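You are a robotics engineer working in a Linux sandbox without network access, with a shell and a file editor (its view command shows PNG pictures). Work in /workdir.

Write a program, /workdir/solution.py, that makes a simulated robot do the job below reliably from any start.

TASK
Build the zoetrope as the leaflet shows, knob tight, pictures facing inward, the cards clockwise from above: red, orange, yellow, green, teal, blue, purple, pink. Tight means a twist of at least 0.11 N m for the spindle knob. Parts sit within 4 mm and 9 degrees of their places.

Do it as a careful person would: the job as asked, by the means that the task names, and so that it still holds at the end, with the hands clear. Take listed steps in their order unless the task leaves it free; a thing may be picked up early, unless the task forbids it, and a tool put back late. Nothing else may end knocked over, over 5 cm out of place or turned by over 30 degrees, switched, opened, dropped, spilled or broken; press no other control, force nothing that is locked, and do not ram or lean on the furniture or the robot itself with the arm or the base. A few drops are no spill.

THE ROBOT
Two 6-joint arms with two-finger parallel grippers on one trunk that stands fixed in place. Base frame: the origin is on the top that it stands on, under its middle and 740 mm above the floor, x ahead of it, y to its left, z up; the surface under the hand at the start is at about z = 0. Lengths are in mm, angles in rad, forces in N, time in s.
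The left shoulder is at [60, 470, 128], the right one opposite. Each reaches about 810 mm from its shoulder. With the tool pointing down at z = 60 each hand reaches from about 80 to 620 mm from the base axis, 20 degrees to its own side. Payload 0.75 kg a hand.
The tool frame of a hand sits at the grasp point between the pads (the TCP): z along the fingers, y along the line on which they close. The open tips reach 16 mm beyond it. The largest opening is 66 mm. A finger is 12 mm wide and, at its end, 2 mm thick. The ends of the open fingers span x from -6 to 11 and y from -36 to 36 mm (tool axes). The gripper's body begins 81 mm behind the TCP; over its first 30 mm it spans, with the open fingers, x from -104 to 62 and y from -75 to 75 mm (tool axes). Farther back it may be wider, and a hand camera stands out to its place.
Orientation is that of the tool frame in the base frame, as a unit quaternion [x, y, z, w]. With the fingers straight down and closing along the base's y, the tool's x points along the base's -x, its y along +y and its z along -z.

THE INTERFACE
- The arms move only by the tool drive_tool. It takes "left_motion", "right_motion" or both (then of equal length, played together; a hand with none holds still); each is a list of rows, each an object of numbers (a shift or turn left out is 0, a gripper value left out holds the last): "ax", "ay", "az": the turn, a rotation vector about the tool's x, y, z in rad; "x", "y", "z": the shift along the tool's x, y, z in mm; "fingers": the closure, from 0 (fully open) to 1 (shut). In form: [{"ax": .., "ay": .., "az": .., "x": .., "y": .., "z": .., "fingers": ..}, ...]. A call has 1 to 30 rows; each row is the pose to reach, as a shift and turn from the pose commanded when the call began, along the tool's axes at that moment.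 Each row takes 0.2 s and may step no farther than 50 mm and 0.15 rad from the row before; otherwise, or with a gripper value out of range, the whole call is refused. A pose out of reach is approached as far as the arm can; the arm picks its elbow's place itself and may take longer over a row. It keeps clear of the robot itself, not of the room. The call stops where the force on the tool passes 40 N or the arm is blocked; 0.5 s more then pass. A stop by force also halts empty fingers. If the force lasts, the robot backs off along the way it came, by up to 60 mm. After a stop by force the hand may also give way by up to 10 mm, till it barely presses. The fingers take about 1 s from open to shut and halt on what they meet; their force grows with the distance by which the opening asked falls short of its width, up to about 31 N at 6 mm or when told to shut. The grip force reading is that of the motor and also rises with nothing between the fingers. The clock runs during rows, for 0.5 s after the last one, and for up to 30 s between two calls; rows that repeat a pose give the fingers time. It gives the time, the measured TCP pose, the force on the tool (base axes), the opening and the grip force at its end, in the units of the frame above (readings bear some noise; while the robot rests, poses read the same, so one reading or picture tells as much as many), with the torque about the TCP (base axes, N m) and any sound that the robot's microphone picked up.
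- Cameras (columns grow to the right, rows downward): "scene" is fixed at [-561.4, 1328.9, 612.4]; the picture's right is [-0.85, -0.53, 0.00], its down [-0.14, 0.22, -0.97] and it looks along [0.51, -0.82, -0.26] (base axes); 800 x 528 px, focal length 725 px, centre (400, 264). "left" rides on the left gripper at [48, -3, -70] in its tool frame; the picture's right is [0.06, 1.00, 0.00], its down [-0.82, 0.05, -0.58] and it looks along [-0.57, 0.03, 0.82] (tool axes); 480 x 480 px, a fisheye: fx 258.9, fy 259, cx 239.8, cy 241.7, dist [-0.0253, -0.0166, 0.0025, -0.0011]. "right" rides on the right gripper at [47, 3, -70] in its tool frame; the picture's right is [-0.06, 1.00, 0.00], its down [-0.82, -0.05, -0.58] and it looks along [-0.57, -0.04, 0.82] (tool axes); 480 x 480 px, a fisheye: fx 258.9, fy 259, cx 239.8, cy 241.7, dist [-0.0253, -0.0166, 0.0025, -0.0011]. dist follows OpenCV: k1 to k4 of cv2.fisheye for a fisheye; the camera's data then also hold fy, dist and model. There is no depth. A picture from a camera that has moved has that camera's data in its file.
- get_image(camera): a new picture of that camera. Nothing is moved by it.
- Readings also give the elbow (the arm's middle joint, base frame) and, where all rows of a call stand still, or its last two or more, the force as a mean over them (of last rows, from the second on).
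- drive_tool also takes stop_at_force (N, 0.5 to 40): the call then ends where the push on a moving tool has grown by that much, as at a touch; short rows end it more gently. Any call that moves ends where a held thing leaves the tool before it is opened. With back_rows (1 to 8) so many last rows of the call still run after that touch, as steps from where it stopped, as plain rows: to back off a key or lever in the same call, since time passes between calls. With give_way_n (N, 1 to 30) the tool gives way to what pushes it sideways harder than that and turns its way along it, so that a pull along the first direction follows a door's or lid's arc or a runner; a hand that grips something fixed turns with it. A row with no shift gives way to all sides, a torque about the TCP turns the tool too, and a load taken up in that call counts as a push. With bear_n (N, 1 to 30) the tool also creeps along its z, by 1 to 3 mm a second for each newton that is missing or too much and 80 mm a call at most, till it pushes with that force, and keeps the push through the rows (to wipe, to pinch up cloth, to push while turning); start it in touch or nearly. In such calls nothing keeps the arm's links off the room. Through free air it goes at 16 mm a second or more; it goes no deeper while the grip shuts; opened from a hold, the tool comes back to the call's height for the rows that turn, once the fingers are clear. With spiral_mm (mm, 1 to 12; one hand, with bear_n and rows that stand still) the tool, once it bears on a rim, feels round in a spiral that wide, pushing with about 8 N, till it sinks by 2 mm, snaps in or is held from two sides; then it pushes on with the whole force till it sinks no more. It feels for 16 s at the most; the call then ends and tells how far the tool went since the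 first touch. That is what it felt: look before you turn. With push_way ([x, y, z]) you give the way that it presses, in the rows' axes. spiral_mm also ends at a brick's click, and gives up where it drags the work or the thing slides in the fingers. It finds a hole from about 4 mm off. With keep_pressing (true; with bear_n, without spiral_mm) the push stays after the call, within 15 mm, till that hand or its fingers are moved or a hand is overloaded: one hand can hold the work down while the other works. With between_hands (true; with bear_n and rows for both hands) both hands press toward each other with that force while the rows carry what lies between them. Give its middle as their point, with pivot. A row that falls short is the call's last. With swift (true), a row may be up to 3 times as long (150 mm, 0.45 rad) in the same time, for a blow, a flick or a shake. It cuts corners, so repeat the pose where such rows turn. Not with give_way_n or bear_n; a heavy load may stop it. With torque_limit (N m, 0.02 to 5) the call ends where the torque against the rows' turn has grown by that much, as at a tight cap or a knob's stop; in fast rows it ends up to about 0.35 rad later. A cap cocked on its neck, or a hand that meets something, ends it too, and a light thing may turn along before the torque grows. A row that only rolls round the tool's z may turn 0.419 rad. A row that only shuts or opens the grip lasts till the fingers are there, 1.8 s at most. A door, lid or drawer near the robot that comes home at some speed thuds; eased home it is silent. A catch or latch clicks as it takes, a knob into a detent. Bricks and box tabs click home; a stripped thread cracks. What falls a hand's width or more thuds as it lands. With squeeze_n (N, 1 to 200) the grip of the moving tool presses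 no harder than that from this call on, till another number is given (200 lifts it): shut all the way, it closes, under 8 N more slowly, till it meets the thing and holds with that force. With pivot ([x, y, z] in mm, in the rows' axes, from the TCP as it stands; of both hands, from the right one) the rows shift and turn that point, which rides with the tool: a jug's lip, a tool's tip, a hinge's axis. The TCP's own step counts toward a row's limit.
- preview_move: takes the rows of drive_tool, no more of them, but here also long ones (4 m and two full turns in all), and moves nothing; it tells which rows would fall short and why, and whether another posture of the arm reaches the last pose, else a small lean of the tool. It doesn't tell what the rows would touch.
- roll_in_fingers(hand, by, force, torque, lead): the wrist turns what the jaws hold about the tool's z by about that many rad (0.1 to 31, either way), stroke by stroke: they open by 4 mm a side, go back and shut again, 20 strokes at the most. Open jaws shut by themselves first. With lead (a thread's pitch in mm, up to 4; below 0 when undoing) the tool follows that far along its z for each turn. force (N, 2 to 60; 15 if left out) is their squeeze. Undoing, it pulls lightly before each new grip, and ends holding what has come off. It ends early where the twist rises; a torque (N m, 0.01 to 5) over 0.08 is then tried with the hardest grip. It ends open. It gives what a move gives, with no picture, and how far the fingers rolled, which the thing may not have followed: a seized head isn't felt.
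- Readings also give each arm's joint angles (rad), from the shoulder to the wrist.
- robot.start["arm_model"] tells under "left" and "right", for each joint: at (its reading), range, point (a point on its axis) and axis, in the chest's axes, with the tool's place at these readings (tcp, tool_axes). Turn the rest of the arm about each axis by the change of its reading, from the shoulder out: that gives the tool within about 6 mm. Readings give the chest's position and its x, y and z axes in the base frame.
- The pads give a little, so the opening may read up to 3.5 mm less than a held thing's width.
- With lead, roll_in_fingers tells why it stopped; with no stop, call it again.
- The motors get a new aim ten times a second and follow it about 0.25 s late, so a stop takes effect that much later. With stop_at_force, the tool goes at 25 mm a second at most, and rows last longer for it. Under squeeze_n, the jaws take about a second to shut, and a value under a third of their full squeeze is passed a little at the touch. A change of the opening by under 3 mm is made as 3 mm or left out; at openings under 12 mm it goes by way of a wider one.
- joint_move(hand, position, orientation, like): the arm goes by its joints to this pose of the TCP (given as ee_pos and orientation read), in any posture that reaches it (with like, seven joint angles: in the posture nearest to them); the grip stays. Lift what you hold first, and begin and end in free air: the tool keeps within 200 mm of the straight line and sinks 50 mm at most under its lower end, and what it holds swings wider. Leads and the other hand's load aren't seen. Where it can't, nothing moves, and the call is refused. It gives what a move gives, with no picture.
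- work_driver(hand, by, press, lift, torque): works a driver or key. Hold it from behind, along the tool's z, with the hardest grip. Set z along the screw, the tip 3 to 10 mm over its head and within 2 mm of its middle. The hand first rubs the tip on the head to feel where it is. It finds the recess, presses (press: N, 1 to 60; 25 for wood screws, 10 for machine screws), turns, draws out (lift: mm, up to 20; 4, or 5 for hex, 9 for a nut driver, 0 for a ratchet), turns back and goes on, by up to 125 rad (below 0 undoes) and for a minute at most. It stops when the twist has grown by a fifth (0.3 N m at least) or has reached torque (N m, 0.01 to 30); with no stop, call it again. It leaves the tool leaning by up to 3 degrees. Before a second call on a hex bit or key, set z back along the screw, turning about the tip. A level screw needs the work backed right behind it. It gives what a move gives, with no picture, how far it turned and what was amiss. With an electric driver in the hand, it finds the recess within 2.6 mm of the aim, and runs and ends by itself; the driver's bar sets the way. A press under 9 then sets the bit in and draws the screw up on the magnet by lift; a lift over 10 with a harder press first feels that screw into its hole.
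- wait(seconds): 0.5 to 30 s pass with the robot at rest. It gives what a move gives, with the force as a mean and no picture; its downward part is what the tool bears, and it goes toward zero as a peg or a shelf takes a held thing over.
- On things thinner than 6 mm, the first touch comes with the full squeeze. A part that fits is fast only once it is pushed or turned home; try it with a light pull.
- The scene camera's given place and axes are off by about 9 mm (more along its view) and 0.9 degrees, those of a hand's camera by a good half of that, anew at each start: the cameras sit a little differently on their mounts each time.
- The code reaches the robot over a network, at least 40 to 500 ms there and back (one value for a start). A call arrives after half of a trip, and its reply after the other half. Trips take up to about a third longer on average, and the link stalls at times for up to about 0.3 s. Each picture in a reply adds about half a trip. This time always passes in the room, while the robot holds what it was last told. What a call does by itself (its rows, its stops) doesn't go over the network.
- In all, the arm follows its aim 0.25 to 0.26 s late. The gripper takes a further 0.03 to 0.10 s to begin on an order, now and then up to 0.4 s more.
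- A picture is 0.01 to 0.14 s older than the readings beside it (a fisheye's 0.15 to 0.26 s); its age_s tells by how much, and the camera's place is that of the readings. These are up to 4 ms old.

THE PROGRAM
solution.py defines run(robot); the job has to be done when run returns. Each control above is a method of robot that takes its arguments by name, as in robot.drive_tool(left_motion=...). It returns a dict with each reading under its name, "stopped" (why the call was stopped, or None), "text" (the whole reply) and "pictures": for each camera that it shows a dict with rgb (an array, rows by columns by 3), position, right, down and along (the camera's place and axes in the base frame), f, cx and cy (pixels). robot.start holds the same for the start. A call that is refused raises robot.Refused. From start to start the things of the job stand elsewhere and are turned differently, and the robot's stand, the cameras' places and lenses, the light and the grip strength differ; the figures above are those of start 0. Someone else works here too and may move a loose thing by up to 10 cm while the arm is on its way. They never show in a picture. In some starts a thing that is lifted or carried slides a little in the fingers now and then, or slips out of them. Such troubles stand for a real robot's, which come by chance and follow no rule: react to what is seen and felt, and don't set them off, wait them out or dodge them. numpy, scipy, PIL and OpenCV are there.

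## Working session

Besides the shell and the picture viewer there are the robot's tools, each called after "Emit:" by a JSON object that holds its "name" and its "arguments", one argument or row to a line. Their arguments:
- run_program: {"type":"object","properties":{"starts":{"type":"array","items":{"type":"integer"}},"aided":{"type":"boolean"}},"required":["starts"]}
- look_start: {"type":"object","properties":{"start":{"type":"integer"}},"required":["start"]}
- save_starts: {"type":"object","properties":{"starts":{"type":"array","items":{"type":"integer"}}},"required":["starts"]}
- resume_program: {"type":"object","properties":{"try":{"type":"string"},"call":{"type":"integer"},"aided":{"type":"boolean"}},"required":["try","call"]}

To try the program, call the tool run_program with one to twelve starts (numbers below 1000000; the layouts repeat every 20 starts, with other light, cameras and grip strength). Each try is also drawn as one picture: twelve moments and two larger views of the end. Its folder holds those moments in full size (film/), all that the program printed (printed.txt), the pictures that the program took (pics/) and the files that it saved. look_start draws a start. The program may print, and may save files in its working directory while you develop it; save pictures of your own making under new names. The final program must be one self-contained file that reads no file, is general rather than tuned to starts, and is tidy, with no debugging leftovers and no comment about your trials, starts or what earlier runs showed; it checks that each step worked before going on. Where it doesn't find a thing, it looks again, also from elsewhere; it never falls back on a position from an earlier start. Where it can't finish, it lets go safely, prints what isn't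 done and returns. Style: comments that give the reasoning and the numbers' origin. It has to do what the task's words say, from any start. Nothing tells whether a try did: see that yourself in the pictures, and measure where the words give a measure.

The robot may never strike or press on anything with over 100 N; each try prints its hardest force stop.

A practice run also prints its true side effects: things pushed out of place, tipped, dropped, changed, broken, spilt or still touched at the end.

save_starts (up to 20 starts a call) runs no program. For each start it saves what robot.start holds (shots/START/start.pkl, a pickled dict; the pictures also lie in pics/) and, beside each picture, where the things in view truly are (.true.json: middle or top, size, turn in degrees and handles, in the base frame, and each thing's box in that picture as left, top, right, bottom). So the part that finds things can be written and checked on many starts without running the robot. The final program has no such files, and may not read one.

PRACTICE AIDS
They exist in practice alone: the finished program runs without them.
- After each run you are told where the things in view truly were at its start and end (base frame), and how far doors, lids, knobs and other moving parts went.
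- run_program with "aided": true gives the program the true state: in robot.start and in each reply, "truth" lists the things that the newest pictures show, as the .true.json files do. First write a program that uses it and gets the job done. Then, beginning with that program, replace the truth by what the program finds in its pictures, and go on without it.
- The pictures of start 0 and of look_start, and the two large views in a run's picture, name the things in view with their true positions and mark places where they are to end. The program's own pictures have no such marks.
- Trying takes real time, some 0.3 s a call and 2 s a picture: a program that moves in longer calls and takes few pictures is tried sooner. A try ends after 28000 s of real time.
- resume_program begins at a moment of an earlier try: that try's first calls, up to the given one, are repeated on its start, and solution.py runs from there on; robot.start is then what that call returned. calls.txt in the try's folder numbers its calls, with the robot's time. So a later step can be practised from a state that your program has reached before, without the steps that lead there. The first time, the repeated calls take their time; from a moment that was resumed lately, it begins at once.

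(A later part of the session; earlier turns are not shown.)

```bash
cd /workdir; sed -n 1,330p src/p4_job.py
```

```text
# ---------------------------------------------------------------------------------------------
# The job
# ---------------------------------------------------------------------------------------------

PARKED = {"left": (np.array([-70.0, 370.0, 215.0]), hand_down(-20 * DEG)),
          "right": (np.array([-70.0, -320.0, 215.0]), hand_down(20 * DEG))}
# First looks as (place, yaw, opening). They cover the board, and the changes of yaw and opening
# separate the camera's mount from the joints' offsets.
SURVEY = {"left": [([-20, 170, 190], -40, 40), ([-50, 210, 200], 0, 66), ([-70, 320, 200], -60, 20)],
          "right": [([100, -230, 200], 0, 66), ([-70, -205, 200], 0, 66), ([-110, -90, 200], -90, 40), ([0, -40, 180], 50, 20)]}
# Cards go in over the stand's corners, where a push cannot tip it, and edge-on to the arm, so that the
# slot's narrow way is governed by the base joint, which has the least play. The hands lean to reach that far.
STATION = {"left": 45 * DEG, "right": -45 * DEG}
CARD_LEAN = 25 * DEG
PINCH = np.array([2.5, 0.0, 12.0])    # the pads bear just behind the fingertips
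CARD_PINCH = 18.0                     # below the card's top; any deeper, the fingers would meet the next card
# Where a card is aimed, across its slot and along it, by the number of misses: after two, the aim itself may be
# off. The slot takes a card from 0.7 mm across and 2 mm along.
CARD_AIMS = [(0, 0), (0, 0), (0.6, 0), (0, 1.3), (0, -1.3), (-0.6, 0)]
# How far above a part's middle it is pinched: the tips stay 2.5 mm and more off what it stands on.
PINCH_HEIGHT = {COLLAR: -0.5, HUB: 6.0, KNOB: -1.0}
TWIST_WANTED = 0.185    # N m as read: 0.11 asked for, 0.03 of joint friction, and a margin for noise


def pinch_of(part):
    """The knob is taken on the wrist's axis, as it is going to be turned."""
    return PINCH * [part is not KNOB, 1, 1]


def lean_for(axis):
    """The hand's lean at which this direction of the tool frame points up."""
    return np.arctan2(-axis[0], -axis[2])


class Job:
    def __init__(self, robot):
        calibration = Calibration()
        self.robot = robot
        self.left, self.right = (Arm(robot, hand, calibration) for hand in ("left", "right"))
        self.stand = None    # the pose of the top of its plate
        self.loose = {}      # round part: its pose when last seen, or None
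        self.holders = {}    # colour: the middle of the card's top in its holder
        self.threaded = []   # the round parts that have been put on the spindle
        self.table = None    # the mounted turntable's pose, with its x through the red card's slot
        self.seated = []     # the colours that stand in the turntable
        self.misses = 0      # how often the card in hand has missed its slot
        self.done = []

    # --- getting about ---

    def spindle(self, z):
        return at_height(self.stand[0], z)

    def clearance(self, points, but=None):
        """The least distance from these points to the things on the table. Each is taken as an upright
        block: its middle, its half sizes, the radius of its corners and its top."""
        blocks = [(self.stand[0], (52, 52), 0, STAND_TOP), (self.stand[0], (0, 0), 4, SPINDLE_TOP)]
        if self.table is not None:
            blocks += [(self.stand[0], (0, 0), DISC_R, DISC_TOP), (self.stand[0], (0, 0), HUB.radius, SPINDLE_TOP + 3)]
        for top in self.holders.values():
            blocks += [(top, (2, CARD_HALF), 0, CARD_TOP), (top, (7, 28), 0, HOLDER_TOP)]
        for part, pose in self.loose.items():
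            if pose is not None and part is not but:
                blocks.append((pose[0], (0, 0), part.radius + 2, pose[0][2] + part.height / 2 + 2))
                if part is HUB:
                    blocks.append((pose[0], (0, 0), DISC_R, pose[0][2] + DISC_LEVEL))
        # The leaflet stands 20 mm or more behind the board, somewhere along it, and leans back by 27 degrees.
        least = np.maximum(0.89 * (BOARD_HALF[0] + 20 + 0.5 * points[:, 2] - points[:, 0]), np.abs(points[:, 1]) - BOARD_HALF[1]).min()
        for middle, half, radius, top in blocks:
            beside = np.linalg.norm(np.maximum(np.abs(points[:, :2] - middle[:2]) - half, 0), axis=1) - radius
            least = min(least, np.hypot(np.maximum(beside, 0), np.maximum(points[:, 2] - top, 0)).min())
        return least

    def headroom(self, arm):
        """The height of the TCP at which the hand and its load pass 18 mm over everything."""
        hang = 16 if arm.load is None else 82 if arm.load in CARDS else 36 if arm.load is HUB else 24
        return (DISC_TOP - TAB_H + CARD_H if self.seated else CARD_TOP) + 18 + hang

    def route(self, arm, goal):
        """Up, across and down to the goal."""
        here, z = arm.pose(), self.headroom(arm)
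        up = [raised(here, z - here[0][2])] if here[0][2] < z - 5 else []
        return up + ([raised(goal, z - goal[0][2])] if goal[0][2] < z - 5 else []) + [goal]

    def travel(self, arm, goal, opening=None):
        self.park(self.left if arm is self.right else self.right)
        arm.move(*self.route(arm, goal), opening=opening)

    def park(self, arm):
        if np.linalg.norm(arm.pose()[0] - PARKED[arm.hand][0]) > 70:
            arm.move(*self.route(arm, PARKED[arm.hand]))

    def first_passable(self, options):
        """Of (cost, arm, pose), the cheapest that the arm can get to. The mast stands close to the board, and the
        robot refuses most poses with the wrist within 175 mm of it, so those cost more. Each pose is tried 10 mm
        nearer to the mast, to leave room for corrections."""
        mast = self.right.calibration.x[:3]

        def cost(option):
            place, axes = option[2]
            return option[0] + max(0, 175 - np.linalg.norm((place - HAND_LENGTH * axes[:, 2] - mast)[:2])) / 2

        for _, arm, pose in sorted(options, key=cost):
            self.park(self.left if arm is self.right else self.right)
            if arm.passes(self.route(arm, (pose[0] + 10 * unit(at_height(mast - pose[0], 0)), pose[1]))):
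                return arm, pose
        raise Trouble("no way of the hands leads there")

    def look(self, arm):
        """A picture in which the cards in the turntable and in the hand mask what is behind them."""
        view = arm.look()
        cards = [self.seat(colour) for colour in self.seated]
        if arm.load in CARDS:
            if arm.width < 0.8:
                raise Trouble(f"the {arm.load} card has slipped out of the fingers")
            p, R = compose(view.tool, arm.held)
            cards += [(p + side * CARD_THICK / 2 * R[:, 0], R) for side in (1, -1)]
        for p, R in cards:
            view.hide(p + np.array([[0, -1, 0], [0, 1, 0], [0, 1, -1], [0, -1, -1]]) * [1, CARD_HALF, CARD_H - TAB_H] @ R.T)
        return view

    def line_up(self, arm, point, aim, tolerance):
        """Brings a point of the tool to its aim, by looking and correcting. aim(view) gives the place and the
        hand's axes that are wanted. tolerance is how far the point may stay off along the tool's x and y, and
        how far too high. Returns the last view."""
        lead, moved = np.zeros(3), False
        for attempt in range(14):
            view = self.look(arm)
            place, axes = aim(view)
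            shift, turn = place - view.tool[0] - view.tool[1] @ point(), rotvec(axes @ view.tool[1].T)
            off = at_height(shift, 0) @ axes[:, :2]
            ease = 1 + attempt / 8    # a correction is itself some 0.6 mm off, so the demand eases with each one
            lead, moved = lead + moved * np.clip(shift, -4, 4) / 2, False
            if np.linalg.norm(off) > 3.5 or np.linalg.norm(turn) > 1.5 * DEG * ease or not -tolerance[2] < shift[2] < 2.7:
                # The shoulder and elbow only come to rest predictably at the end of a slow way down.
                # What such a move leaves is partly made up for in the next.
                goal, moved = (place + lead - axes @ point(), axes), True
                if shift[2] > -5:
                    arm.move(raised(goal, 8), stride=6)
                arm.move(goal, stride=3)
            elif np.linalg.norm(off / tolerance[:2]) > ease or abs(turn[2]) > DEG * ease:
                arm.nudge(point(), shift, turn[2])
            else:
                return view
        raise Trouble(f"the {arm.hand} hand does not come to rest where it should")

    def lower(self, arm, view, point, z, stride=3.0):
        """Goes straight down from where the view was taken until this point of the tool is at height z."""
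        arm.press(raised(arm.pose(), z - (view.tool[0] + view.tool[1] @ point)[2]), stride)

    # --- finding things ---

    def survey(self):
        shots = {arm: [(arm.look(self.robot.start["pictures"][arm.hand]), arm.width)] for arm in (self.left, self.right)}
        for arm, taken in shots.items():
            for place, yaw, opening in SURVEY[arm.hand]:
                arm.move((np.array(place, float), hand_down(yaw * DEG)), opening=opening)
                taken.append((arm.look(), arm.width))
            arm.mount = fit_mount(taken, arm.stated_mount)
        views = [view for taken in shots.values() for view, _ in taken if view.located]
        self.stand = find_stand(views) or self.search("stand", find_stand)
        for colour in CARDS:
            top = find_card(views, colour)
            self.holders[colour] = self.search(colour + " card", lambda v: find_card(v, colour)) if top is None else top
        self.loose = {part: find_part(views, part) for part in (COLLAR, HUB, KNOB)}

    def search(self, name, find, near=np.zeros(3)):
        """Looks down on one patch of the table after the other, the nearest first, until find succeeds."""
        patches = [at_height(near, 0)] + [np.array([x, y, 0.0]) for x in (-190, -60, 90) for y in range(-390, 391, 130)]
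        for patch in sorted(patches, key=lambda p: np.linalg.norm(p - near)):
            options = [(np.linalg.norm(patch - arm.shoulder()) + 20 * abs(turn), arm,
                        (at_height(patch, 190), hand_down(arm.outward(patch) + turn)))
                       for arm in (self.left, self.right) for turn in (0, 1.5, -1.5)]
            try:
                arm, pose = self.first_passable([option for option in options if option[1].reaches(option[2]) is not None])
            except Trouble:
                continue
            self.travel(arm, pose, FULL_OPENING)
            found = find([self.look(arm)])
            if found is not None:
                return found
        raise Trouble(f"the {name} is nowhere to be seen")

    # --- the round parts ---

    def fits_spindle(self, arm, part, lean):
        """Whether this arm can put the part on the spindle, held so that it is upright at this lean."""
        if part is KNOB:
            return arm is self.right and abs(lean) < 7.5 * DEG
        return abs(lean) < 33 * DEG and arm.reaches((self.spindle(150), hand_down(arm.outward(self.stand[0]), lean))) is not None

    def grasp_pose(self, part, axes):
        middle, own = self.loose[part]
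        place = middle + own[:, 2] * PINCH_HEIGHT[part] - axes @ pinch_of(part)
        tips = place + np.array([[x, y, TIP[2]] for x in (-4, 10) for y in (-1.8 * part.radius, 1.8 * part.radius)]) @ axes.T
        return place + UP * max(0, *(surface(tip) + 1.5 - tip[2] for tip in tips)), axes

    def choose_grasp(self, part):
        """The arm and the hand's pose for taking the part: clear of everything, the pads on the part's side,
        its face in the camera's view, and if it can be, so that the part goes straight on to the spindle."""
        own, options = hand_points(2 * part.radius + 16), []
        middle, axis = self.loose[part][0], self.loose[part][1][:, 2]
        for yaw in np.arange(0, 360, 15) * DEG:
            for lean in np.unique([0, 4, -4, 15, -15, 25, -25, 35, -round(lean_for(axis @ hand_down(yaw)) / DEG)]) * DEG:
                pose = self.grasp_pose(part, hand_down(yaw, lean))
                points, up = pose[0] + own @ pose[1].T, axis @ pose[1]
                room = min(self.clearance(points, part), points[own[:, 2] < -50, 2].min() - BOARD_TOP - 5)
                to_camera = unit(pose[0] + pose[1] @ self.right.mount[1] - middle)
                if abs(up[1]) > 0.17 or room < 3 or to_camera @ axis < np.cos(60 * DEG):
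                    continue
                for arm in (self.left, self.right):
                    q = arm.reaches(pose, 0.18)
                    if q is not None and arm.reaches(raised(pose, 145 - pose[0][2])) is not None:
                        cost = 4 * max(12 - room, 0) + 20 * (abs(lean) + abs(lean_for(up))) + 3 * abs(q[5]) + 60 * abs(up[1])
                        direct = all(self.fits_spindle(arm, part, lean_for(up) + d * DEG) for d in (-3, 3))
                        options.append((cost + 35 * (not direct), arm, pose))
        return self.first_passable(options)

    def pick(self, part):
        """Takes the loose part and returns the arm. The hand looks again at each step down, since
        somebody may have moved the part meanwhile."""
        near = np.zeros(3)
        for _ in range(6):
            if self.loose[part] is None:
                self.loose[part] = self.search(part.name, lambda views: find_part(views, part), near)
            arm, grasp = self.choose_grasp(part)
            planned = self.loose[part]
            near = planned[0]
            self.travel(arm, raised(grasp, self.headroom(arm) + 5 - grasp[0][2]), 2 * part.radius + 16)
            for height, stride in ((45, 14), (20, 6), (0, 4), (None, 0)):
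                view = self.look(arm)
                seen = self.loose[part] = self.sight(view, part)
                if seen is None or np.linalg.norm(seen[0] - near) > 6 or seen[1][:, 2] @ planned[1][:, 2] < np.cos(15 * DEG):
                    break
                if height is not None:
                    arm.move(raised(self.grasp_pose(part, grasp[1]), height), stride=stride)
            else:
                if self.close_on(arm, part, view):
                    return arm
        raise Trouble(f"the {part.name} could not be picked up")

    def sight(self, view, part):
        """The part's pose in this view, or None. It is looked for where it was, then anywhere."""
        old, edges = self.loose[part], face_edges(part)
        if part is HUB:
            edges = np.vstack([edges, turntable_edges()])
        tilted = tilt_of(old[1]) > 0.01
        pose, match = fit_part([view], edges, old, [2, 2, 0.5 + tilted], [0.05 * tilted, 0.05 * tilted, 0.05], (4, 3, 2))
        between_fingers = np.linalg.norm(view.tool[0] - pose[0]) < 45    # they hide and shade it
        return pose if match > (0.45 if between_fingers else 0.7) else find_part([view], part)

    def close_on(self, arm, part, view):
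        """Shuts the fingers on the part and lifts it. Returns whether the hand has it."""
        held = within(view.tool, self.loose[part])
        if np.linalg.norm(held[0] + held[1][:, 2] * PINCH_HEIGHT[part] - pinch_of(part)) > 4.5:
            return False
        if abs(arm.grip(0, 200 if part is KNOB else 15) + 1 - 2 * part.radius) > 2.5:
            arm.release(2 * part.radius + 16)
            return False
        # The pads centre the part and square it to themselves.
        axis = unit(held[1][:, 2] * [1, 0, 1])
        arm.load, arm.held = part, (held[0] * [1, 0, 1], np.c_[np.cross([0, 1, 0], axis), [0, 1, 0], axis])
        self.loose[part] = None
        arm.move(raised(arm.pose(), 30), stride=8)
        return True

    def check_load(self, arm, view):
        """Measures how the part now lies in the fingers."""
        part, edges = arm.load, face_edges(arm.load)
        if abs(arm.width + 1 - 2 * part.radius) > 3.5:
            raise Trouble(f"the {part.name} has slipped out of the fingers")
        if part is HUB:
            edges = np.vstack([edges, ring(DISC_R, DISC_LEVEL, 64)])
        # A small face shows its tilt to 2 degrees only, so a lesser change is not believed.
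        pose = fit_part([view.from_hand()], edges, arm.held, [2, 0.3, 3], [0, 0.1, 0], (8, 5, 3, 2))[0]
        if part is not HUB and pose[1][:, 2] @ arm.held[1][:, 2] > np.cos(3.5 * DEG):
            pose = fit_part([view.from_hand()], edges, arm.held, [1, 0.3, 2], 0, (5, 3, 2))[0]
        arm.held = pose

    def set_down(self, arm):
        """Stands the held part on a free spot of the board, from which it can be taken straight."""
        part, options = arm.load, []
        lean = np.clip(lean_for(arm.held[1][:, 2]), -30 * DEG, 30 * DEG)
        points, radius = hand_points(2 * part.radius + 16), DISC_R - 10 if part is HUB else 25
        for x in (-100, -75, -50):
            for y in range(-260, 261, 20):
                spot = np.array([x, y, BOARD_TOP + part.height / 2 + 1.5])
                if np.linalg.norm(spot[:2] - self.stand[0][:2]) < DISC_R + 45 \
                        or part is KNOB and self.right.reaches(raised((spot, hand_down(0)), 140)) is None:
                    continue
                for turn in (0, 0.8, -0.8, 1.6, -1.6, 2.4, -2.4):
                    axes = hand_down(arm.outward(spot) + turn, lean)
                    pose = (spot - axes @ arm.held[0], axes)
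                    room = min(self.clearance(pose[0] + points @ axes.T) + 15, self.clearance(spot[None]) - radius)
                    if room > 20 and arm.reaches(raised(pose, 130)) is not None:
                        options.append((np.linalg.norm(spot - arm.pose()[0]) - 6 * min(room, 35) + 10 * abs(turn) - x, arm, pose))
        pose = self.first_passable(options)[1]
        self.travel(arm, raised(pose, 30))
        arm.move(raised(pose, 12), stride=6)
        view = self.look(arm)
        self.check_load(arm, view)
        own = view.tool[1] @ arm.held[1]
        lowest = part.height / 2 * abs(own[2, 2]) + part.radius * np.sin(tilt_of(own))
        self.lower(arm, view, arm.held[0], BOARD_TOP + lowest + 0.5)
        place = compose(arm.pose(), arm.held)[0]
        arm.release(2 * part.radius + 16)
        self.loose[part] = (at_height(place, BOARD_TOP + part.height / 2), np.eye(3))

    def make_room(self):
        """The turntable overhangs the stand. A knob that lies there is moved aside first."""
        if self.loose[KNOB] is None:
            self.loose[KNOB] = self.search(KNOB.name, lambda views: find_part(views, KNOB))
        if np.linalg.norm(self.loose[KNOB][0][:2] - self.stand[0][:2]) < DISC_R + 26:
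            self.set_down(self.pick(KNOB))

    def see_stand(self, view, turn=0.0):
        """The stand has a little play in its nest. Once on, the turntable hides it and shows its place.
        turn is how far the turntable's heading may be off; with the slots out of sight it has to be 0."""
        if self.table is None:
            pose, match = fit_part([view], stand_edges(), self.stand, [1, 1, 0], [0, 0, 0.02], (3, 2))
            self.stand = pose if match > 0.5 else self.stand
        else:
            edges = [turntable_edges()] + [face_edges(KNOB) + [UP * (KNOB.home - HUB.home), 0 * UP, 0 * UP]] * (KNOB.name in self.done)
            pose, match = fit_part([view], np.vstack(edges), (at_height(self.table[0], HUB.home), self.table[1]),
                                   [1, 1, 0.2], [0.015, 0.015, turn], (4, 3, 2))
            if match > 0.4:
                self.table = pose
                self.stand = (at_height(pose[0], STAND_TOP), self.stand[1])
```

```bash
cd /workdir; sed -n 330,700p src/p4_job.py
```

```text
                self.stand = (at_height(pose[0], STAND_TOP), self.stand[1])

    def see_slots(self, view):
        """Finds the turntable's heading anew. It turns freely: a card that misses drags it by some degrees."""
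        if len(self.seated) == len(CARDS):
            return self.see_stand(view)
        self.table = find_slots(view, self.table, len(self.seated))
        self.see_stand(view, 0.03)

    def put_on_spindle(self, arm):
        """Threads the held part on the spindle. The knob stays in the hand, resting on the thread."""
        part = arm.load

        def mouth():
            return arm.held[0] - arm.held[1][:, 2] * part.height / 2

        def axes():
            return hand_down(arm.outward(self.stand[0]), lean_for(arm.held[1][:, 2]))

        def aim(z):
            def at(view):
                self.check_load(arm, view)
                if part is not HUB:    # which hides the stand
                    self.see_stand(view)
                return self.spindle(z), axes()
            return at

        self.travel(arm, (self.spindle(SPINDLE_TOP + 30) - axes() @ mouth(), axes()))
        arm.move((self.spindle(SPINDLE_TOP + 16) - axes() @ mouth(), axes()), stride=5)
        view = self.line_up(arm, mouth, aim(SPINDLE_TOP + 4), (0.55, 0.55, 5))
        # The knob's bore takes 5 mm of the tip before its thread bears; the others go on to the shaft.
        self.lower(arm, view, mouth(), SPINDLE_TOP - (7 if part is KNOB else 8))
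        view = self.look(arm)
        self.check_load(arm, view)
        if (view.tool[0] + view.tool[1] @ mouth())[2] > SPINDLE_TOP - 2.5:
            raise Trouble(f"the {part.name} has missed the spindle")
        self.threaded.append(part)
        if part is KNOB:
            return arm.press(raised(arm.pose(), -1.5))    # some 1 N, for the thread to take
        # The stand is light and the fit is close, so the hand would rock it on the way down:
        # the part slides the last bit by itself.
        arm.nudge(mouth(), self.spindle(0) - view.tool[0] - view.tool[1] @ mouth(), 0)
        self.lower(arm, view, mouth(), part.home - part.height / 2 + (8 if part is COLLAR else 16), 4)
        arm.relax()
        arm.release(2 * part.radius + 14)
        arm.move(raised(arm.pose(), 135 - arm.pose()[0][2]), stride=12)

    def height_on_spindle(self, view, part):
        """The height of the middle of a part that has been put on the spindle."""
        edges = {COLLAR: ring(COLLAR.radius, COLLAR.height / 2), HUB: ring(DISC_R, DISC_LEVEL, 64),
                 KNOB: ring(BRASS_R, KNOB.height / 2, 24, -1)}[part]    # the knob is as dark as the shaded disc
        fits = [fit_part([view], edges, (self.spindle(z), np.eye(3)), [0.3, 0.3, 3], 0, (3, 2))
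                for z in np.arange(part.home, SPINDLE_TOP + part.height / 2 + 3, 2)]
        pose, match = max(fits, key=lambda fit: fit[1])
        if match < 0.5:
            raise Trouble(f"the {part.name} does not show on the spindle")
        return pose[0][2]

    def fetch(self, part):
        """Returns the arm that holds the part so that it can go on the spindle."""
        arm = self.left if self.left.load is part else self.right if self.right.load is part else self.pick(part)
        for _ in range(2):
            if not self.fits_spindle(arm, part, lean_for(arm.held[1][:, 2])):
                self.set_down(arm)
                arm = self.pick(part)
        return arm

    def mount(self, part):
        arm = self.right
        if part in self.threaded:    # an earlier attempt got that far: the part is still there, or it has come off
            self.travel(arm, (self.spindle(135), hand_down(arm.outward(self.stand[0]))), 2 * part.radius + 14)
            self.threaded.remove(part)
            self.height_on_spindle(self.look(arm), part)
            self.threaded.append(part)
        else:
            arm = self.fetch(part)
            self.put_on_spindle(arm)
        if part is KNOB:
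            self.screw_down()
            return self.tighten()
        view = self.look(arm)
        height = self.height_on_spindle(view, part)
        if height > part.home + (6 if part is COLLAR else 2):    # the small collar shows its height less well
            self.work_down(part, height)
            raise Trouble(f"the {part.name} is not down on the spindle")
        if part is COLLAR:
            return self.see_stand(view)
        self.table = (self.spindle(HUB.home), np.eye(3))
        self.see_slots(view)

    def work_down(self, part, height):
        """Frees a part that hangs on the shaft, with a twist and a light push."""
        arm = self.right
        self.travel(arm, (self.spindle(135), hand_down(arm.outward(self.stand[0]))), 2 * part.radius + 14)
        self.centre_hand(0, height + PINCH_HEIGHT[part] - 3, 0.7)
        arm.grip(0, 15)
        place, axes = arm.pose()
        arm.press((place - min(height - part.home, 8) * UP, about_z(0.4) @ axes), 2)
        arm.grip(2 * part.radius + 14)

    # --- the knob ---

    def centre_hand(self, wrist, z, tolerance):
        """Brings the right hand's axis on to the spindle's, at this height of the fingertips and with its last joint at wrist."""
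        arm, axes = self.right, hand_down(self.right.outward(self.stand[0]) - wrist)

        def aim(view):
            self.see_stand(view)
            return self.spindle(z), axes

        return self.line_up(arm, lambda: TIP * UP, aim, (tolerance, tolerance, 2.7))

    def twist(self):
        """The torque about the vertical, as the mean of some noisy readings."""
        readings = [self.right.reply["right_torque"][2]]
        for _ in range(3):
            readings.append(self.robot.wait(seconds=0.5)["right_torque"][2])
        return np.mean(readings)

    def screw_down(self):
        """Screws the knob down in strokes of the wrist. The seat comes abruptly, and pads that slip on
        it would drag the light stand along, so the strokes are slow and end on the torque."""
        arm, reach, stopped = self.right, 2.6, None
        for _ in range(15):    # the thread takes six turns
            if arm.load is None:
                height = self.height_on_spindle(self.look(arm), KNOB)
                if stopped and height < KNOB.home + 1.2:
                    return
                arm.roll(-reach - arm.q[5], 0.4)
                self.centre_hand(-reach, max(height - 4.5, SHAFT_TOP + 4), 0.7)
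                arm.grip(0)
            stopped = arm.roll(reach - arm.q[5], 0.1, torque_limit=0.06)
            arm.release(2 * KNOB.radius + 12)
        raise Trouble("the knob does not come to its seat")

    def tighten(self):
        """Turns the seated knob on in small steps, each with a reading of the twist at rest."""
        arm = self.right
        arm.roll(-arm.q[5], 0.4)
        self.centre_hand(0, SHAFT_TOP + 4, 0.7)
        arm.grip(0)
        twists = []
        for _ in range(20):    # the twist grows by 0.014 N m a step
            arm.roll(0.02, 0.02)
            twists.append(self.twist())
            if np.mean(twists[-2:]) > TWIST_WANTED:
                break
        arm.release(2 * KNOB.radius + 12)
        if max(twists) < 0.15:    # the thread keeps the highest twist, also where the pads slip afterwards
            raise Trouble("the knob is not tight")

    # --- the cards ---

    def seat(self, colour):
        """The pose of a card in its slot; the slots follow each other clockwise from the red one."""
        turn = about_z(-list(CARDS).index(colour) * np.pi / 4)
        return compose(self.table, (turn @ [SLOT_R, 0, DISC_LEVEL - TAB_H + CARD_H], turn))

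    def see_ring(self, yaw=-50 * DEG):
        """Looks into the ring from right above the spindle, where no card hides another or a slot."""
        arm, axes = self.right, hand_down(yaw, -12 * DEG)
        self.travel(arm, (self.spindle(265) - axes @ arm.mount[1], axes), FULL_OPENING)
        view = self.look(arm)
        self.see_slots(view)
        view.hidden = finger_mask(view, arm.mount, arm.width)
        return view

    def check_ring(self):
        """Makes sure that the cards put in so far stand in their slots, with their pictures inward.
        Returns how far each one leans."""
        leans = dict.fromkeys(self.seated)
        for yaw in (-50 * DEG, -20 * DEG):
            view = self.see_ring(yaw)
            leans = {colour: card_lean(view, colour, self.seat(colour)) if lean is None else lean for colour, lean in leans.items()}
            amiss = [colour for colour, lean in leans.items() if lean is None]
            if not amiss:
                return leans
        raise Trouble(f"the {amiss[0]} card does not show in its slot")

    def turn_table(self, angle):
        """Turns the turntable by its hub. The light grip passes the narrower knob without touching it."""
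        arm = self.right
        self.travel(arm, (self.spindle(150), hand_down(arm.outward(self.stand[0]) - angle / 2)), 40)
        self.centre_hand(angle / 2, 118, 1.5)
        self.centre_hand(angle / 2, DISC_TOP + 15, 0.7)
        if abs(arm.grip(0, 6) + 0.5 - 2 * HUB.radius) < 1.8:
            before = arm.q[5]
            arm.roll(-angle, 0.08)
            self.table = (self.table[0], about_z(yaw_of(self.table[1]) + before - arm.q[5]))
        arm.grip(40)
        arm.move(raised(arm.pose(), 70), stride=10)

    def present(self, colour, arm):
        """Turns the card's slot to the arm's station."""
        for _ in range(4):
            angle = wrap(STATION[arm.hand] - yaw_of(self.seat(colour)[1]))
            if abs(angle) < 7 * DEG:
                return
            self.turn_table(angle)
            self.see_ring()
        raise Trouble("the turntable does not turn")

    def card_hand(self, arm, card):
        """The hand's axes for a card in this pose: the camera looks along the card, away from the arm."""
        return hand_down(yaw_of(card[1]) + (np.pi / 2 if arm is self.right else -np.pi / 2), CARD_LEAN)

    def pick_card(self, colour, arm):
        """Draws the card out of its holder."""
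        card = (self.holders[colour], np.eye(3))
        axes = self.card_hand(arm, card)
        place = card[0] - CARD_PINCH * UP
        self.travel(arm, (place + 55 * UP - axes @ PINCH, axes), 20)
        self.look(arm)
        arm.move((place + 26 * UP - axes @ PINCH, axes), stride=8)
        view = self.line_up(arm, lambda: PINCH, lambda view: (place, axes), (1.2, 0.7, 2.7))
        if not 0.8 < arm.grip(0) < 3.6:
            arm.release(20)
            raise Trouble(f"the fingers have missed the {colour} card")
        held = within(view.tool, card)
        up = unit(held[1][:, 2] * [1, 0, 1])
        normal = np.array([0, np.sign(held[1][1, 0]), 0])
        arm.load, arm.held = colour, (held[0] * [1, 0, 1], np.c_[normal, np.cross(up, normal), up])
        self.misses = 0
        arm.move(raised(arm.pose(), 26), stride=5)

    def insert_card(self, arm, back=False):
        """Stands the held card in its slot of the turntable, or else back in its holder."""
        depth = HOLDER_TOP + CARD_H - CARD_TOP if back else TAB_H

        def foot():
            return arm.held[0] - arm.held[1][:, 2] * CARD_H

        def over_slot(height, outside=0.0, along=0.0):
            top, own = (self.holders[arm.load], np.eye(3)) if back else self.seat(arm.load)
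            return top + own @ [outside, along, depth - CARD_H] + height * UP, about_z(yaw_of(own)) @ arm.held[1].T

        def hand_at(place, axes):
            return place - axes @ foot(), axes

        def aim(view):
            self.see_stand(view)
            arm.held = follow_slide(view.from_hand(), arm.held)
            return over_slot(4, *CARD_AIMS[self.misses % len(CARD_AIMS)])

        # The card is measured beside the slot, where nothing wooden lies behind its edge and neither
        # it nor a leaning neighbour hides the slot.
        self.travel(arm, hand_at(*over_slot(30, 28)))
        view = self.look(arm)
        self.see_slots(view)
        arm.held = fit_held_card(view.from_hand(), arm.held, PINCH)
        arm.move(hand_at(*over_slot(27, 14)), hand_at(*over_slot(24, 2)), hand_at(*over_slot(14)), stride=5)
        view = self.line_up(arm, foot, aim, (1.1, 0.45, 5))
        bottom = over_slot(-depth)[0][2]
        self.lower(arm, view, foot(), bottom - 1.5)
        view = self.look(arm)
        aim(view)
        if (view.tool[0] + view.tool[1] @ foot())[2] > bottom + 3:
            self.misses += 1
            raise Trouble(f"the {arm.load} card has missed its slot")
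        arm.release(16)
        arm.move(raised(arm.pose(), 35), stride=8)

    def add_card(self, colour):
        arm = self.left if self.holders[colour][1] > self.stand[0][1] else self.right
        if colour not in self.seated:
            if arm.load is None:
                if not self.seated:    # any slot will do for the first card
                    self.see_ring()
                    nearest = STATION[arm.hand] + wrap(yaw_of(self.table[1]) - STATION[arm.hand], np.pi / 4)
                    self.table = (self.table[0], about_z(nearest))
                self.present(colour, arm)
                self.pick_card(colour, arm)
            self.insert_card(arm)
            self.seated.append(colour)
        self.check_ring()

    def straighten(self, colour):
        """Guides a leaning card upright. The fingertips close round its top without pinching it."""
        top, own = self.seat(colour)
        place, options = top - 9 * UP, []
        for arm in (self.left, self.right):
            for side in (1, -1):
                for lean in (0, CARD_LEAN / 2, CARD_LEAN):
                    axes = hand_down(yaw_of(own) + side * np.pi / 2, lean)
                    pose = (place + 22 * UP - axes @ TIP, axes)
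                    q = arm.reaches(raised(pose, 15))
                    if q is not None:    # a bent elbow is the steadiest
                        options.append((abs(q[5]) + 5 * lean - 2 * q[2], arm, pose))
        arm, pose = self.first_passable(options)
        self.travel(arm, pose, 30)
        self.look(arm)
        self.line_up(arm, lambda: TIP, lambda view: (place, pose[1]), (3, 0.6, 2.7))
        arm.grip(CARD_THICK + 1.5)
        arm.grip(20)
        arm.move(raised(arm.pose(), 30), stride=8)

    def straighten_ring(self):
        """A card stands upright by itself, but once a jolt of the disc has tipped it by 2.4 degrees (half
        its thickness over half its height), it falls against the slot's edge, nearly 4 mm off its place."""
        for _ in range(2):
            leaning = [colour for colour, lean in self.check_ring().items() if abs(lean) > 2 * DEG]
            if not leaning:
                return
            for colour in leaning:
                self.straighten(colour)
        raise Trouble(f"the {leaning[0]} card leans in its slot")

    # --- the whole ---

    def steps(self):
        yield "survey", self.survey
        yield COLLAR.name, lambda: self.mount(COLLAR)
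        yield "room for the turntable", self.make_room
        yield HUB.name, lambda: self.mount(HUB)
        yield KNOB.name, lambda: self.mount(KNOB)
        for colour in CARDS:
            yield colour + " card", lambda: self.add_card(colour)
        yield "straightening the cards", self.straighten_ring

    def recover(self):
        """Takes the hands straight up out of whatever went wrong."""
        for arm in (self.left, self.right):
            if arm.load is not None and (arm.width < 0.8 or arm.load in self.threaded):
                arm.release(40)
            if arm.pose()[0][2] < self.headroom(arm) - 5:
                arm.move(raised(arm.pose(), 30), stride=6)

    def persist(self, step):
        """Tries a step up to eight times. Each attempt takes up where the last one ended."""
        for attempts_left in range(7, -1, -1):
            try:
                return step()
            except Trouble:
                self.recover()
                if not attempts_left:
                    raise

    def work(self):
        for name, step in self.steps():
            if name not in self.done:
                self.persist(step)
                self.done.append(name)

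    def leave(self, arm):
        """Puts down what the hand still holds, and takes the hand clear."""
        if arm.load in CARDS:
            self.insert_card(arm, back=True)
        elif arm.load is not None:
            self.set_down(arm)
        self.park(arm)


def run(robot):
    job = Job(robot)
    try:
        job.work()
        print("The zoetrope is built.")
    except Trouble as trouble:
        print(f"Stopped: {trouble}. Not done:", ", ".join(name for name, _ in job.steps() if name not in job.done))
    for arm in (job.left, job.right):
        try:
            job.persist(lambda: job.leave(arm))
        except Trouble as trouble:
            print(f"The {arm.hand} hand is not clear: {trouble}.")
```

```bash
cd /workdir; cat src/p2_parts.py
```

```text
# ---------------------------------------------------------------------------------------------
# The parts in the pictures
# ---------------------------------------------------------------------------------------------
# A part's edges are an array of rows (point, tangent, outward) in its own frame; outward leads off
# the face that the edge bounds. Its pose is (place, axes).

def ring(radius, z, count=36, outward=1):
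    out = heading(np.arange(count) * 2 * np.pi / count)
    return np.stack([radius * out + z * UP, np.cross(UP, out), outward * out], 1)


def line(a, b, outward, count):
    a, b = np.array(a, float), np.array(b, float)
    return np.array([[a + t * (b - a), unit(b - a), outward] for t in (np.arange(count) + 0.5) / count])


def placed(edges, pose):
    edges = edges @ pose[1].T
    edges[:, 0] += pose[0]
    return edges


def first_edges(view, edges, reach):
    """Scans each edge from its face outward, reach pixels to either side, for the first clear change
    of colour. Returns the pixels found, the directions scanned, and where there was any."""
    px = view.pixels(edges[:, 0])
    normal = unit(view.pixels(edges[:, 0] + 0.01 * edges[:, 1]) - px)[:, ::-1] * [-1, 1]
    normal *= np.sign(((view.pixels(edges[:, 0] + 0.01 * edges[:, 2]) - px) * normal).sum(1))[:, None]
    t = np.arange(-reach - 1, reach + 1.01, 0.5)
    scan = px[:, None] + t[:, None] * normal[:, None]
    profile = sum(sample(view.soft, scan + k * normal[:, None, ::-1] * [-1, 1]) for k in (-1, 0, 1)) / 3
    change = np.linalg.norm(profile[:, 2:] - profile[:, :-2], axis=2)
    a, b, c = change[:, :-2], change[:, 1:-1], change[:, 2:]
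    peak = (b >= a) & (b > c) & (b > np.maximum(0.35 * change.max(1, keepdims=True), 4))
    k, each = peak.argmax(1), np.arange(len(px))
    a, b, c = a[each, k], b[each, k], c[each, k]
    offset = t[k + 2] + 0.25 * (a - c) / np.minimum(a - 2 * b + c, -1e-6)
    return px + offset[:, None] * normal, normal, peak.any(1)


def fit_part(views, edges, pose, shift, turn, reaches=(6, 4, 3, 2)):
    """Refines a part's pose, which may be off by shift along and by turn about each axis.
    Also returns how much of the edges in view fits, from 0 to 1."""
    def moved(x):
        return pose[0] + x[:3], rot(x[3:]) @ pose[1]

    x, stiffness = np.zeros(6), np.maximum(np.r_[shift * np.ones(3), turn * np.ones(3)], 1e-5) ** -2
    for reach in reaches:
        seen, total, now = [], 0, placed(edges, moved(x))
        for view in views:
            px, normal, found = first_edges(view, now, reach)
            shown = view.sees(now[:, 0])
            seen.append((view, edges[found & shown, 0], px[found & shown], normal[found & shown]))
            total += shown.sum()

        def residuals(y):    # in pixels, since neighbouring edge points err together
            p, R = moved(y)
            return np.hstack([((v.pixels(p + own @ R.T) - px) * normal).sum(1) for v, own, px, normal in seen])

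        for _ in range(3):
            e, J = jacobian(residuals, x)
            x = x + robust_step(J, e, reach / 2, stiffness, x)[0]
    # An edge fits within a pixel, or from close by within the 0.6 mm that the knob's flutes are deep.
    allowed = max(1, 0.6 * views[0].focal[0] / np.linalg.norm(views[0].p - pose[0]))
    return moved(x), np.exp(-(e / allowed) ** 2).sum() / max(total, 20)


def face_edges(part):
    """The top face of a round part, about the part's middle. Its side is left out: that mirrors the ground.
    The knob's dark rim fades in the hand's shadow, so its brass ring counts for as much."""
    top = part.height / 2
    inner = ring(BRASS_R, top, 42, -1) if part is KNOB else ring(part.hole, top, 18, -1)
    return np.vstack([ring(part.radius, top, 42), inner])


def turntable_edges():
    """The turntable about its hub's middle: the disc's rim and slots, and the top of the hub."""
    z = DISC_LEVEL
    slot = np.vstack([line([SLOT_R + s * SLOT_GAP, -12, z], [SLOT_R + s * SLOT_GAP, 12, z], [-s, 0, 0], 5) for s in (1, -1)]
                     + [line([SLOT_R - 1, s * SLOT_HALF, z], [SLOT_R + 1, s * SLOT_HALF, z], [0, -s, 0], 2) for s in (1, -1)])
    return np.vstack([ring(DISC_R, z, 64)] + [slot @ about_z(k * np.pi / 4).T for k in range(8)])


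def stand_edges():
    """The top of the stand's plate, between the blocks of the nest that it sits in."""
    side = np.vstack([line([STAND_HALF, a, 0], [STAND_HALF, b, 0], [1, 0, 0], n)
                      for a, b, n in ((-42, -38, 2), (-10, 10, 8), (38, 42, 2))])
    return np.vstack([side @ about_z(k * np.pi / 2).T for k in range(4)])


def panel_edges():
    """A card's picture side, about the middle of the card's top; the picture faces along -x."""
    x, low = -CARD_THICK / 2, HOLDER_TOP + 4 - CARD_TOP
    return np.vstack([line([x, -PANEL_HALF, -BAND_H], [x, PANEL_HALF, -BAND_H], UP, 10),
                      line([x, -CARD_HALF, 0], [x, CARD_HALF, 0], UP, 10)]
                     + [line([x, s * PANEL_HALF, -BAND_H], [x, s * PANEL_HALF, low], [0, s, 0], 8) for s in (1, -1)]
                     + [line([x, s * CARD_HALF, 0], [x, s * CARD_HALF, -BAND_H], [0, s, 0], 4) for s in (1, -1)])


# The searched ground in steps of 2 mm: the board and the table around it, up to the leaflet.
GROUND = np.stack(np.meshgrid(np.arange(-330.0, 190, 2), np.arange(-470.0, 470, 2), 0.0, indexing="ij"), -1)[:, :, 0]


def spots(views, z, inner, outer):
    """Places at height z where a patch is ringed by something else, with a score and the view, the
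    best first. inner and outer are (function that scores a view's pixels, least radius, greatest radius)."""
    found = []
    for view in views:
        points = GROUND + z * UP
        shown = (view.sees(points) & (unit(points - view.p)[..., 2] < -0.5)).astype(np.float32)
        score = 1.0
        for scorer, least, greatest in (inner, outer):
            r = np.hypot(*np.mgrid[-greatest:greatest + 1:2, -greatest:greatest + 1:2])
            kernel = ((r >= least) & (r <= greatest)).astype(np.float32)
            weight = np.maximum(cv2.filter2D(shown, -1, kernel), 0.75 * kernel.sum())
            score = score * cv2.filter2D(view.at(scorer(view), points) * shown, -1, kernel) / weight
        peaks = (score == ndimage.maximum_filter(score, 15)) & (score > 0.25)
        found += [(s, p, view) for s, p in zip(score[peaks], points[peaks])]
    return sorted(found, key=lambda spot: -spot[0])


def grey(view):
    return view.like(GREY, 0.16)


def wooden(view):
    return view.like(WOOD, 0.16)


def coloured(view, colour):
    return view.like(CARDS[colour], 0.12 + 0.2 * np.hypot(*CARDS[colour]))


def ground(view):
    return np.maximum(view.like(BOARD, 0.12), view.like(TABLE, 0.12))


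def surface(place):
    """The height of what a loose part would stand on here."""
    return BOARD_TOP if (np.abs(place[:2]) < BOARD_HALF).all() else 0.0


def tipped(place):
    """The axes that a loose part may have here, other than upright: tipped outward over the board's edge."""
    outside = at_height(place[:2] - np.clip(place[:2], 10 - BOARD_HALF, BOARD_HALF - 10), 0)
    return [rot(np.cross(UP, unit(outside)) * angle * DEG) for angle in (25, 40) if 0 < np.linalg.norm(outside) < 35]


def face_centre(view, part, place):
    """The middle of the part's top face near this place and at its height, and a score from 0 to 1.
    Brightness does not tell the parts apart, as the black knob may glint. The ring round the middle
    does: the collar's bore is darker than its face, the knob's brass is brighter."""
    steps = np.arange(-12, 12.1, 0.75)
    places = place + np.stack(np.meshgrid(steps, steps, 0.0), -1).reshape(-1, 3)
    red = np.log(view.soft[..., 0] + 10)
    sign, radius = (1, 3.8) if part is KNOB else (-1, 3.2)
    score = 0.0
    for axes in [np.eye(3)] + tipped(place):
        middle, face = (np.sort(sign * view.at(red, places[:, None] + ring(r, 0, 12)[:, 0] @ axes.T), 1) for r in (radius, 7.8))
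        score = np.maximum(score, middle[:, :6].mean(1) - face[:, -3:].mean(1))
    best = places[score.argmax()]
    return best, min(score.max() / 0.2, 1) * view.sees(best)


def find_round(views, part):
    """Sightings of the loose collar or knob as (score, middle of its top face, view), the best first.
    Their height is a guess, so each is a line of sight rather than a place."""
    found = []
    for score, place, view in spots(views, 18.0, (grey, 6, 10), (ground, 20, 26))[:12]:
        centre, match = face_centre(view, part, place)
        if score * match > 0.3:
            found.append((score * match, centre, view))
    return sorted(found, key=lambda sighting: -sighting[0])


def fit_round(sightings, part):
    """The part's pose from sightings of it, and how well it fits. It is taken to stand upright unless
    a tipped pose fits clearly better."""
    views, edges, (_, top, view) = [s[2] for s in sightings], face_edges(part), sightings[0]

    def fit(under, axes, shift, turn):
        middle = view.on_level(view.pixels(top), under + part.height) - axes[:, 2] * part.height / 2
        return fit_part(views, edges, (middle, axes), shift, turn, (4, 3, 2))

    level = fit(surface(view.on_level(view.pixels(top), 20.0)), np.eye(3), [3, 3, 0.3], 0)
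    fits = [fit(BOARD_TOP / 2, axes, [3, 3, 1.5], [0.15, 0.15, 0]) for axes in tipped(top)]
    return max([level] + [f for f in fits if f[1] > level[1] + 0.12], key=lambda f: f[1])


def find_slots(view, table, filled=0):
    """The turntable's pose, turned by up to half a slot's pitch to where its empty slots show; the first few
    clockwise may be filled. A slot is a stripe that differs from the grey on both its sides, and that ends.
    If none shows, the pose is kept."""
    turns = np.arange(-22.5, 22.5, 0.5) * DEG
    out = heading(turns[:, None, None] - np.arange(filled, 8)[:, None] * np.pi / 4)
    along = np.array([2, 6, 10, 12.2, 14.2, 16])
    along = np.r_[-along, along]
    stripes = [table[0] + ((SLOT_R + d) * out + along[:, None] * np.cross(UP, out) + DISC_LEVEL * UP) @ table[1].T
               for d in (0, -3.5, 3.5)]
    middle, inner, outer = (np.log(view.at(view.soft, points) + 10) for points in stripes)
    apart = np.linalg.norm([middle - inner, middle - outer, inner - outer], axis=-1)
    stripe = np.clip((apart[:2].min(0) - apart[2] / 2) / 0.25, 0, 1) * view.sees(stripes[0]) \
        * view.at(grey(view), np.array(stripes[1:])).min(0)
    score = (stripe @ np.where(np.abs(along) < SLOT_HALF, 1 / 8, -1 / 4)).sum(1)    # up to 1 for each slot
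    return (table[0], table[1] @ about_z(turns[score.argmax()])) if score.max() > 0.45 else table


def best_step(view, image, poses, inside, outside):
    """Of these poses of a part, the one for which the image is highest at its points inside
    against its points outside, and that step."""
    places, axes = (np.array(a) for a in zip(*poses))
    inside, outside = (places[:, None] + points @ axes.transpose(0, 2, 1) for points in (inside, outside))
    shown = view.sees(inside) & view.sees(outside)
    steps = ((view.at(image, inside) - view.at(image, outside)) * shown).sum(1) / np.maximum(shown.sum(1), shown.shape[1] / 3)
    return poses[steps.argmax()], steps.max()


def match_rim(view, poses):
    """Of these poses of the turntable, the one that is greyest inside the rim against outside."""
    return best_step(view, grey(view), poses, *(ring(DISC_R + d, DISC_LEVEL, 64)[:, 0] for d in (-2.5, 2.5)))[0]


def fit_turntable(view, middle):
    """The loose turntable's pose near this middle of its hub, and how well it fits."""
    steps = np.arange(-12.0, 12.1, 2)
    pose = match_rim(view, [(middle + [x, y, z], np.eye(3)) for x in steps for y in steps for z in (-4, 0, 4)])
    pose = fit_part([view], ring(DISC_R, DISC_LEVEL, 64), pose, 3, [0.02, 0.02, 0], (4, 3))[0]
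    return fit_part([view], np.vstack([turntable_edges(), face_edges(HUB)]), find_slots(view, pose), 2, [0.03, 0.03, 0.1], (3, 2))


def find_part(views, part):
    """The pose of a loose round part in these views, or None."""
    if part is HUB:    # a wooden hub in a grey disc
        fits = [fit_turntable(view, view.on_level(view.pixels(place), 27.0) - 7 * UP)
                for _, place, view in spots(views, 28.0, (wooden, 4, 12), (grey, 34, 54))[:3]]
    else:
        sightings = find_round(views, part)
        fits = [fit_round([s for s in sightings if np.linalg.norm(s[1] - first[1]) < 12][:3], part) for first in sightings[:3]]
    pose, match = max(fits, key=lambda fit: fit[1], default=(None, 0))
    return pose if match > 0.55 else None


def find_stand(views):
    """The pose of the top of the stand's plate, or None: a wooden square on the board."""
    for _, place, view in spots(views, STAND_TOP, (wooden, 0, 44), (lambda v: 1 - wooden(v), 66, 76))[:3]:
        pose, share = fit_part([view], stand_edges(), (place, np.eye(3)), [8, 8, 0], [0, 0, 0.05], (12, 8, 5, 3, 2))
        if share > 0.5:
            return pose
    return None


def card_front(view, colour, tops, axes):
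    """How well the picture side of this card shows with its top at each of these places, from 0 to 1:
    a band of the card's colour over a white panel."""
    band = tops[:, None] + np.array([[-1.5, y, z] for y in (-19, -9, 0, 9, 19) for z in (-4, -12)]) @ axes.T
    panel = tops[:, None] + np.array([[-1.5, y, z] for y in (-15, 0, 15) for z in (-20, -24)]) @ axes.T
    return (view.at(coloured(view, colour), band) * view.sees(band)).mean(1) * view.at(view.like(GREY, 0.2), panel).mean(1)


def find_card(views, colour):
    """The middle of the top of this card in its holder, or None. The holders are fixed on the board
    and show the pictures to the robot."""
    places = GROUND[(np.abs(GROUND[..., :2]) < BOARD_HALF).all(-1)] + CARD_TOP * UP
    fronts = []
    for view in views:
        near = places[(view.at(coloured(view, colour), places - 8 * UP) > 0.5) & (places[:, 0] > view.p[0] + 40)]
        if len(near):
            score = card_front(view, colour, near, np.eye(3))
            if score.max() > 0.4:
                fronts.append((score.max(), near[score.argmax()], view))
    if not fronts:
        return None
    place = max(fronts, key=lambda front: front[0])[1]
    views = [view for _, p, view in fronts if np.linalg.norm(p - place) < 10]
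    pose, share = fit_part(views, panel_edges(), (place, np.eye(3)), [3, 3, 0], 0, (3, 2, 2))
    return pose[0] if share > 0.5 else None


def card_lean(view, colour, seat):
    """How far this card leans outward in this seat, or None if it does not show its picture side there.
    Even at a grazing angle a card scores a sixth; the colours behind an empty slot score under 0.04."""
    mouth, leans = seat[0] - seat[1][:, 2] * (CARD_H - TAB_H), np.arange(-8, 8.1, 0.5) * DEG
    poses = [turned(seat, mouth, seat[1][:, 1] * lean) for lean in leans]
    scores = np.array([card_front(view, colour, top[None], axes)[0] for top, axes in poses])
    return np.average(leans, weights=np.maximum(scores - 0.7 * scores.max(), 0)) if scores.max() > 0.08 else None


def turned(pose, centre, turn):
    R = rot(turn)
    return centre + R @ (pose[0] - centre), R @ pose[1]


def near_edge(view, pose, across, heights):
    """Points on and beside the edge of a held card that faces the hand's camera, three over its thickness."""
    near = np.sign(within(pose, (view.p, view.R))[0][1])
    return np.stack(np.meshgrid(near * np.array(across, float), heights, [-0.7, 0, 0.7]), -1).reshape(-1, 3)[:, [2, 0, 1]]


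def follow_slide(view, pose):
    """A held card's pose in the tool frame, from its last one. Its near edge shows as an even tan strip;
    where that meets the mottled top tells how far the card has slid. A neighbour's top in front of it
    is mottled too, but follows a coloured face."""
    heights = np.arange(-17, 7, 0.2)
    strip = pose[0] + near_edge(view, pose, [CARD_HALF], heights) @ pose[1].T
    darkest = view.at(view.soft[..., 0], strip).reshape(-1, 3).min(1)
    tan = view.at(view.like(WOOD, 0.3), strip).reshape(-1, 3).mean(1)
    for k in range(25, len(heights)):
        before = slice(k - 25, k - 8)    # from 5 to 1.6 mm lower
        if darkest[k] < 0.75 * darkest[k - 15] < darkest[before].min() and tan[before].min() > 0.5:
            return pose[0] + (heights[k] - 0.3) * pose[1][:, 2], pose[1]
    return pose


def fit_held_card(view, pose, pinch):
    """Also follows how the card has pivoted between the pads, by the lower end of its edge."""
    view.hidden = np.zeros_like(view.hidden)    # the edge lies in front of the fingers
    tan = np.clip(view.tint[..., 0] - view.tint[..., 1], 0.05, 0.5)
    beside = np.array([0.3, 0.6, 1.2, 1.8])
    inside, outside = (near_edge(view, pose, CARD_HALF + s * beside, TAB_H - CARD_H) for s in (-1, 1))
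    for _ in range(3):
        pose = follow_slide(view, pose)
        pivoted = [turned(pose, pinch, pose[1][:, 0] * angle) for angle in np.arange(-0.25, 0.25, 0.002)]
        best, step = best_step(view, tan, pivoted, inside, outside)
        pose = best if step > 0.12 else pose
    return pose
```

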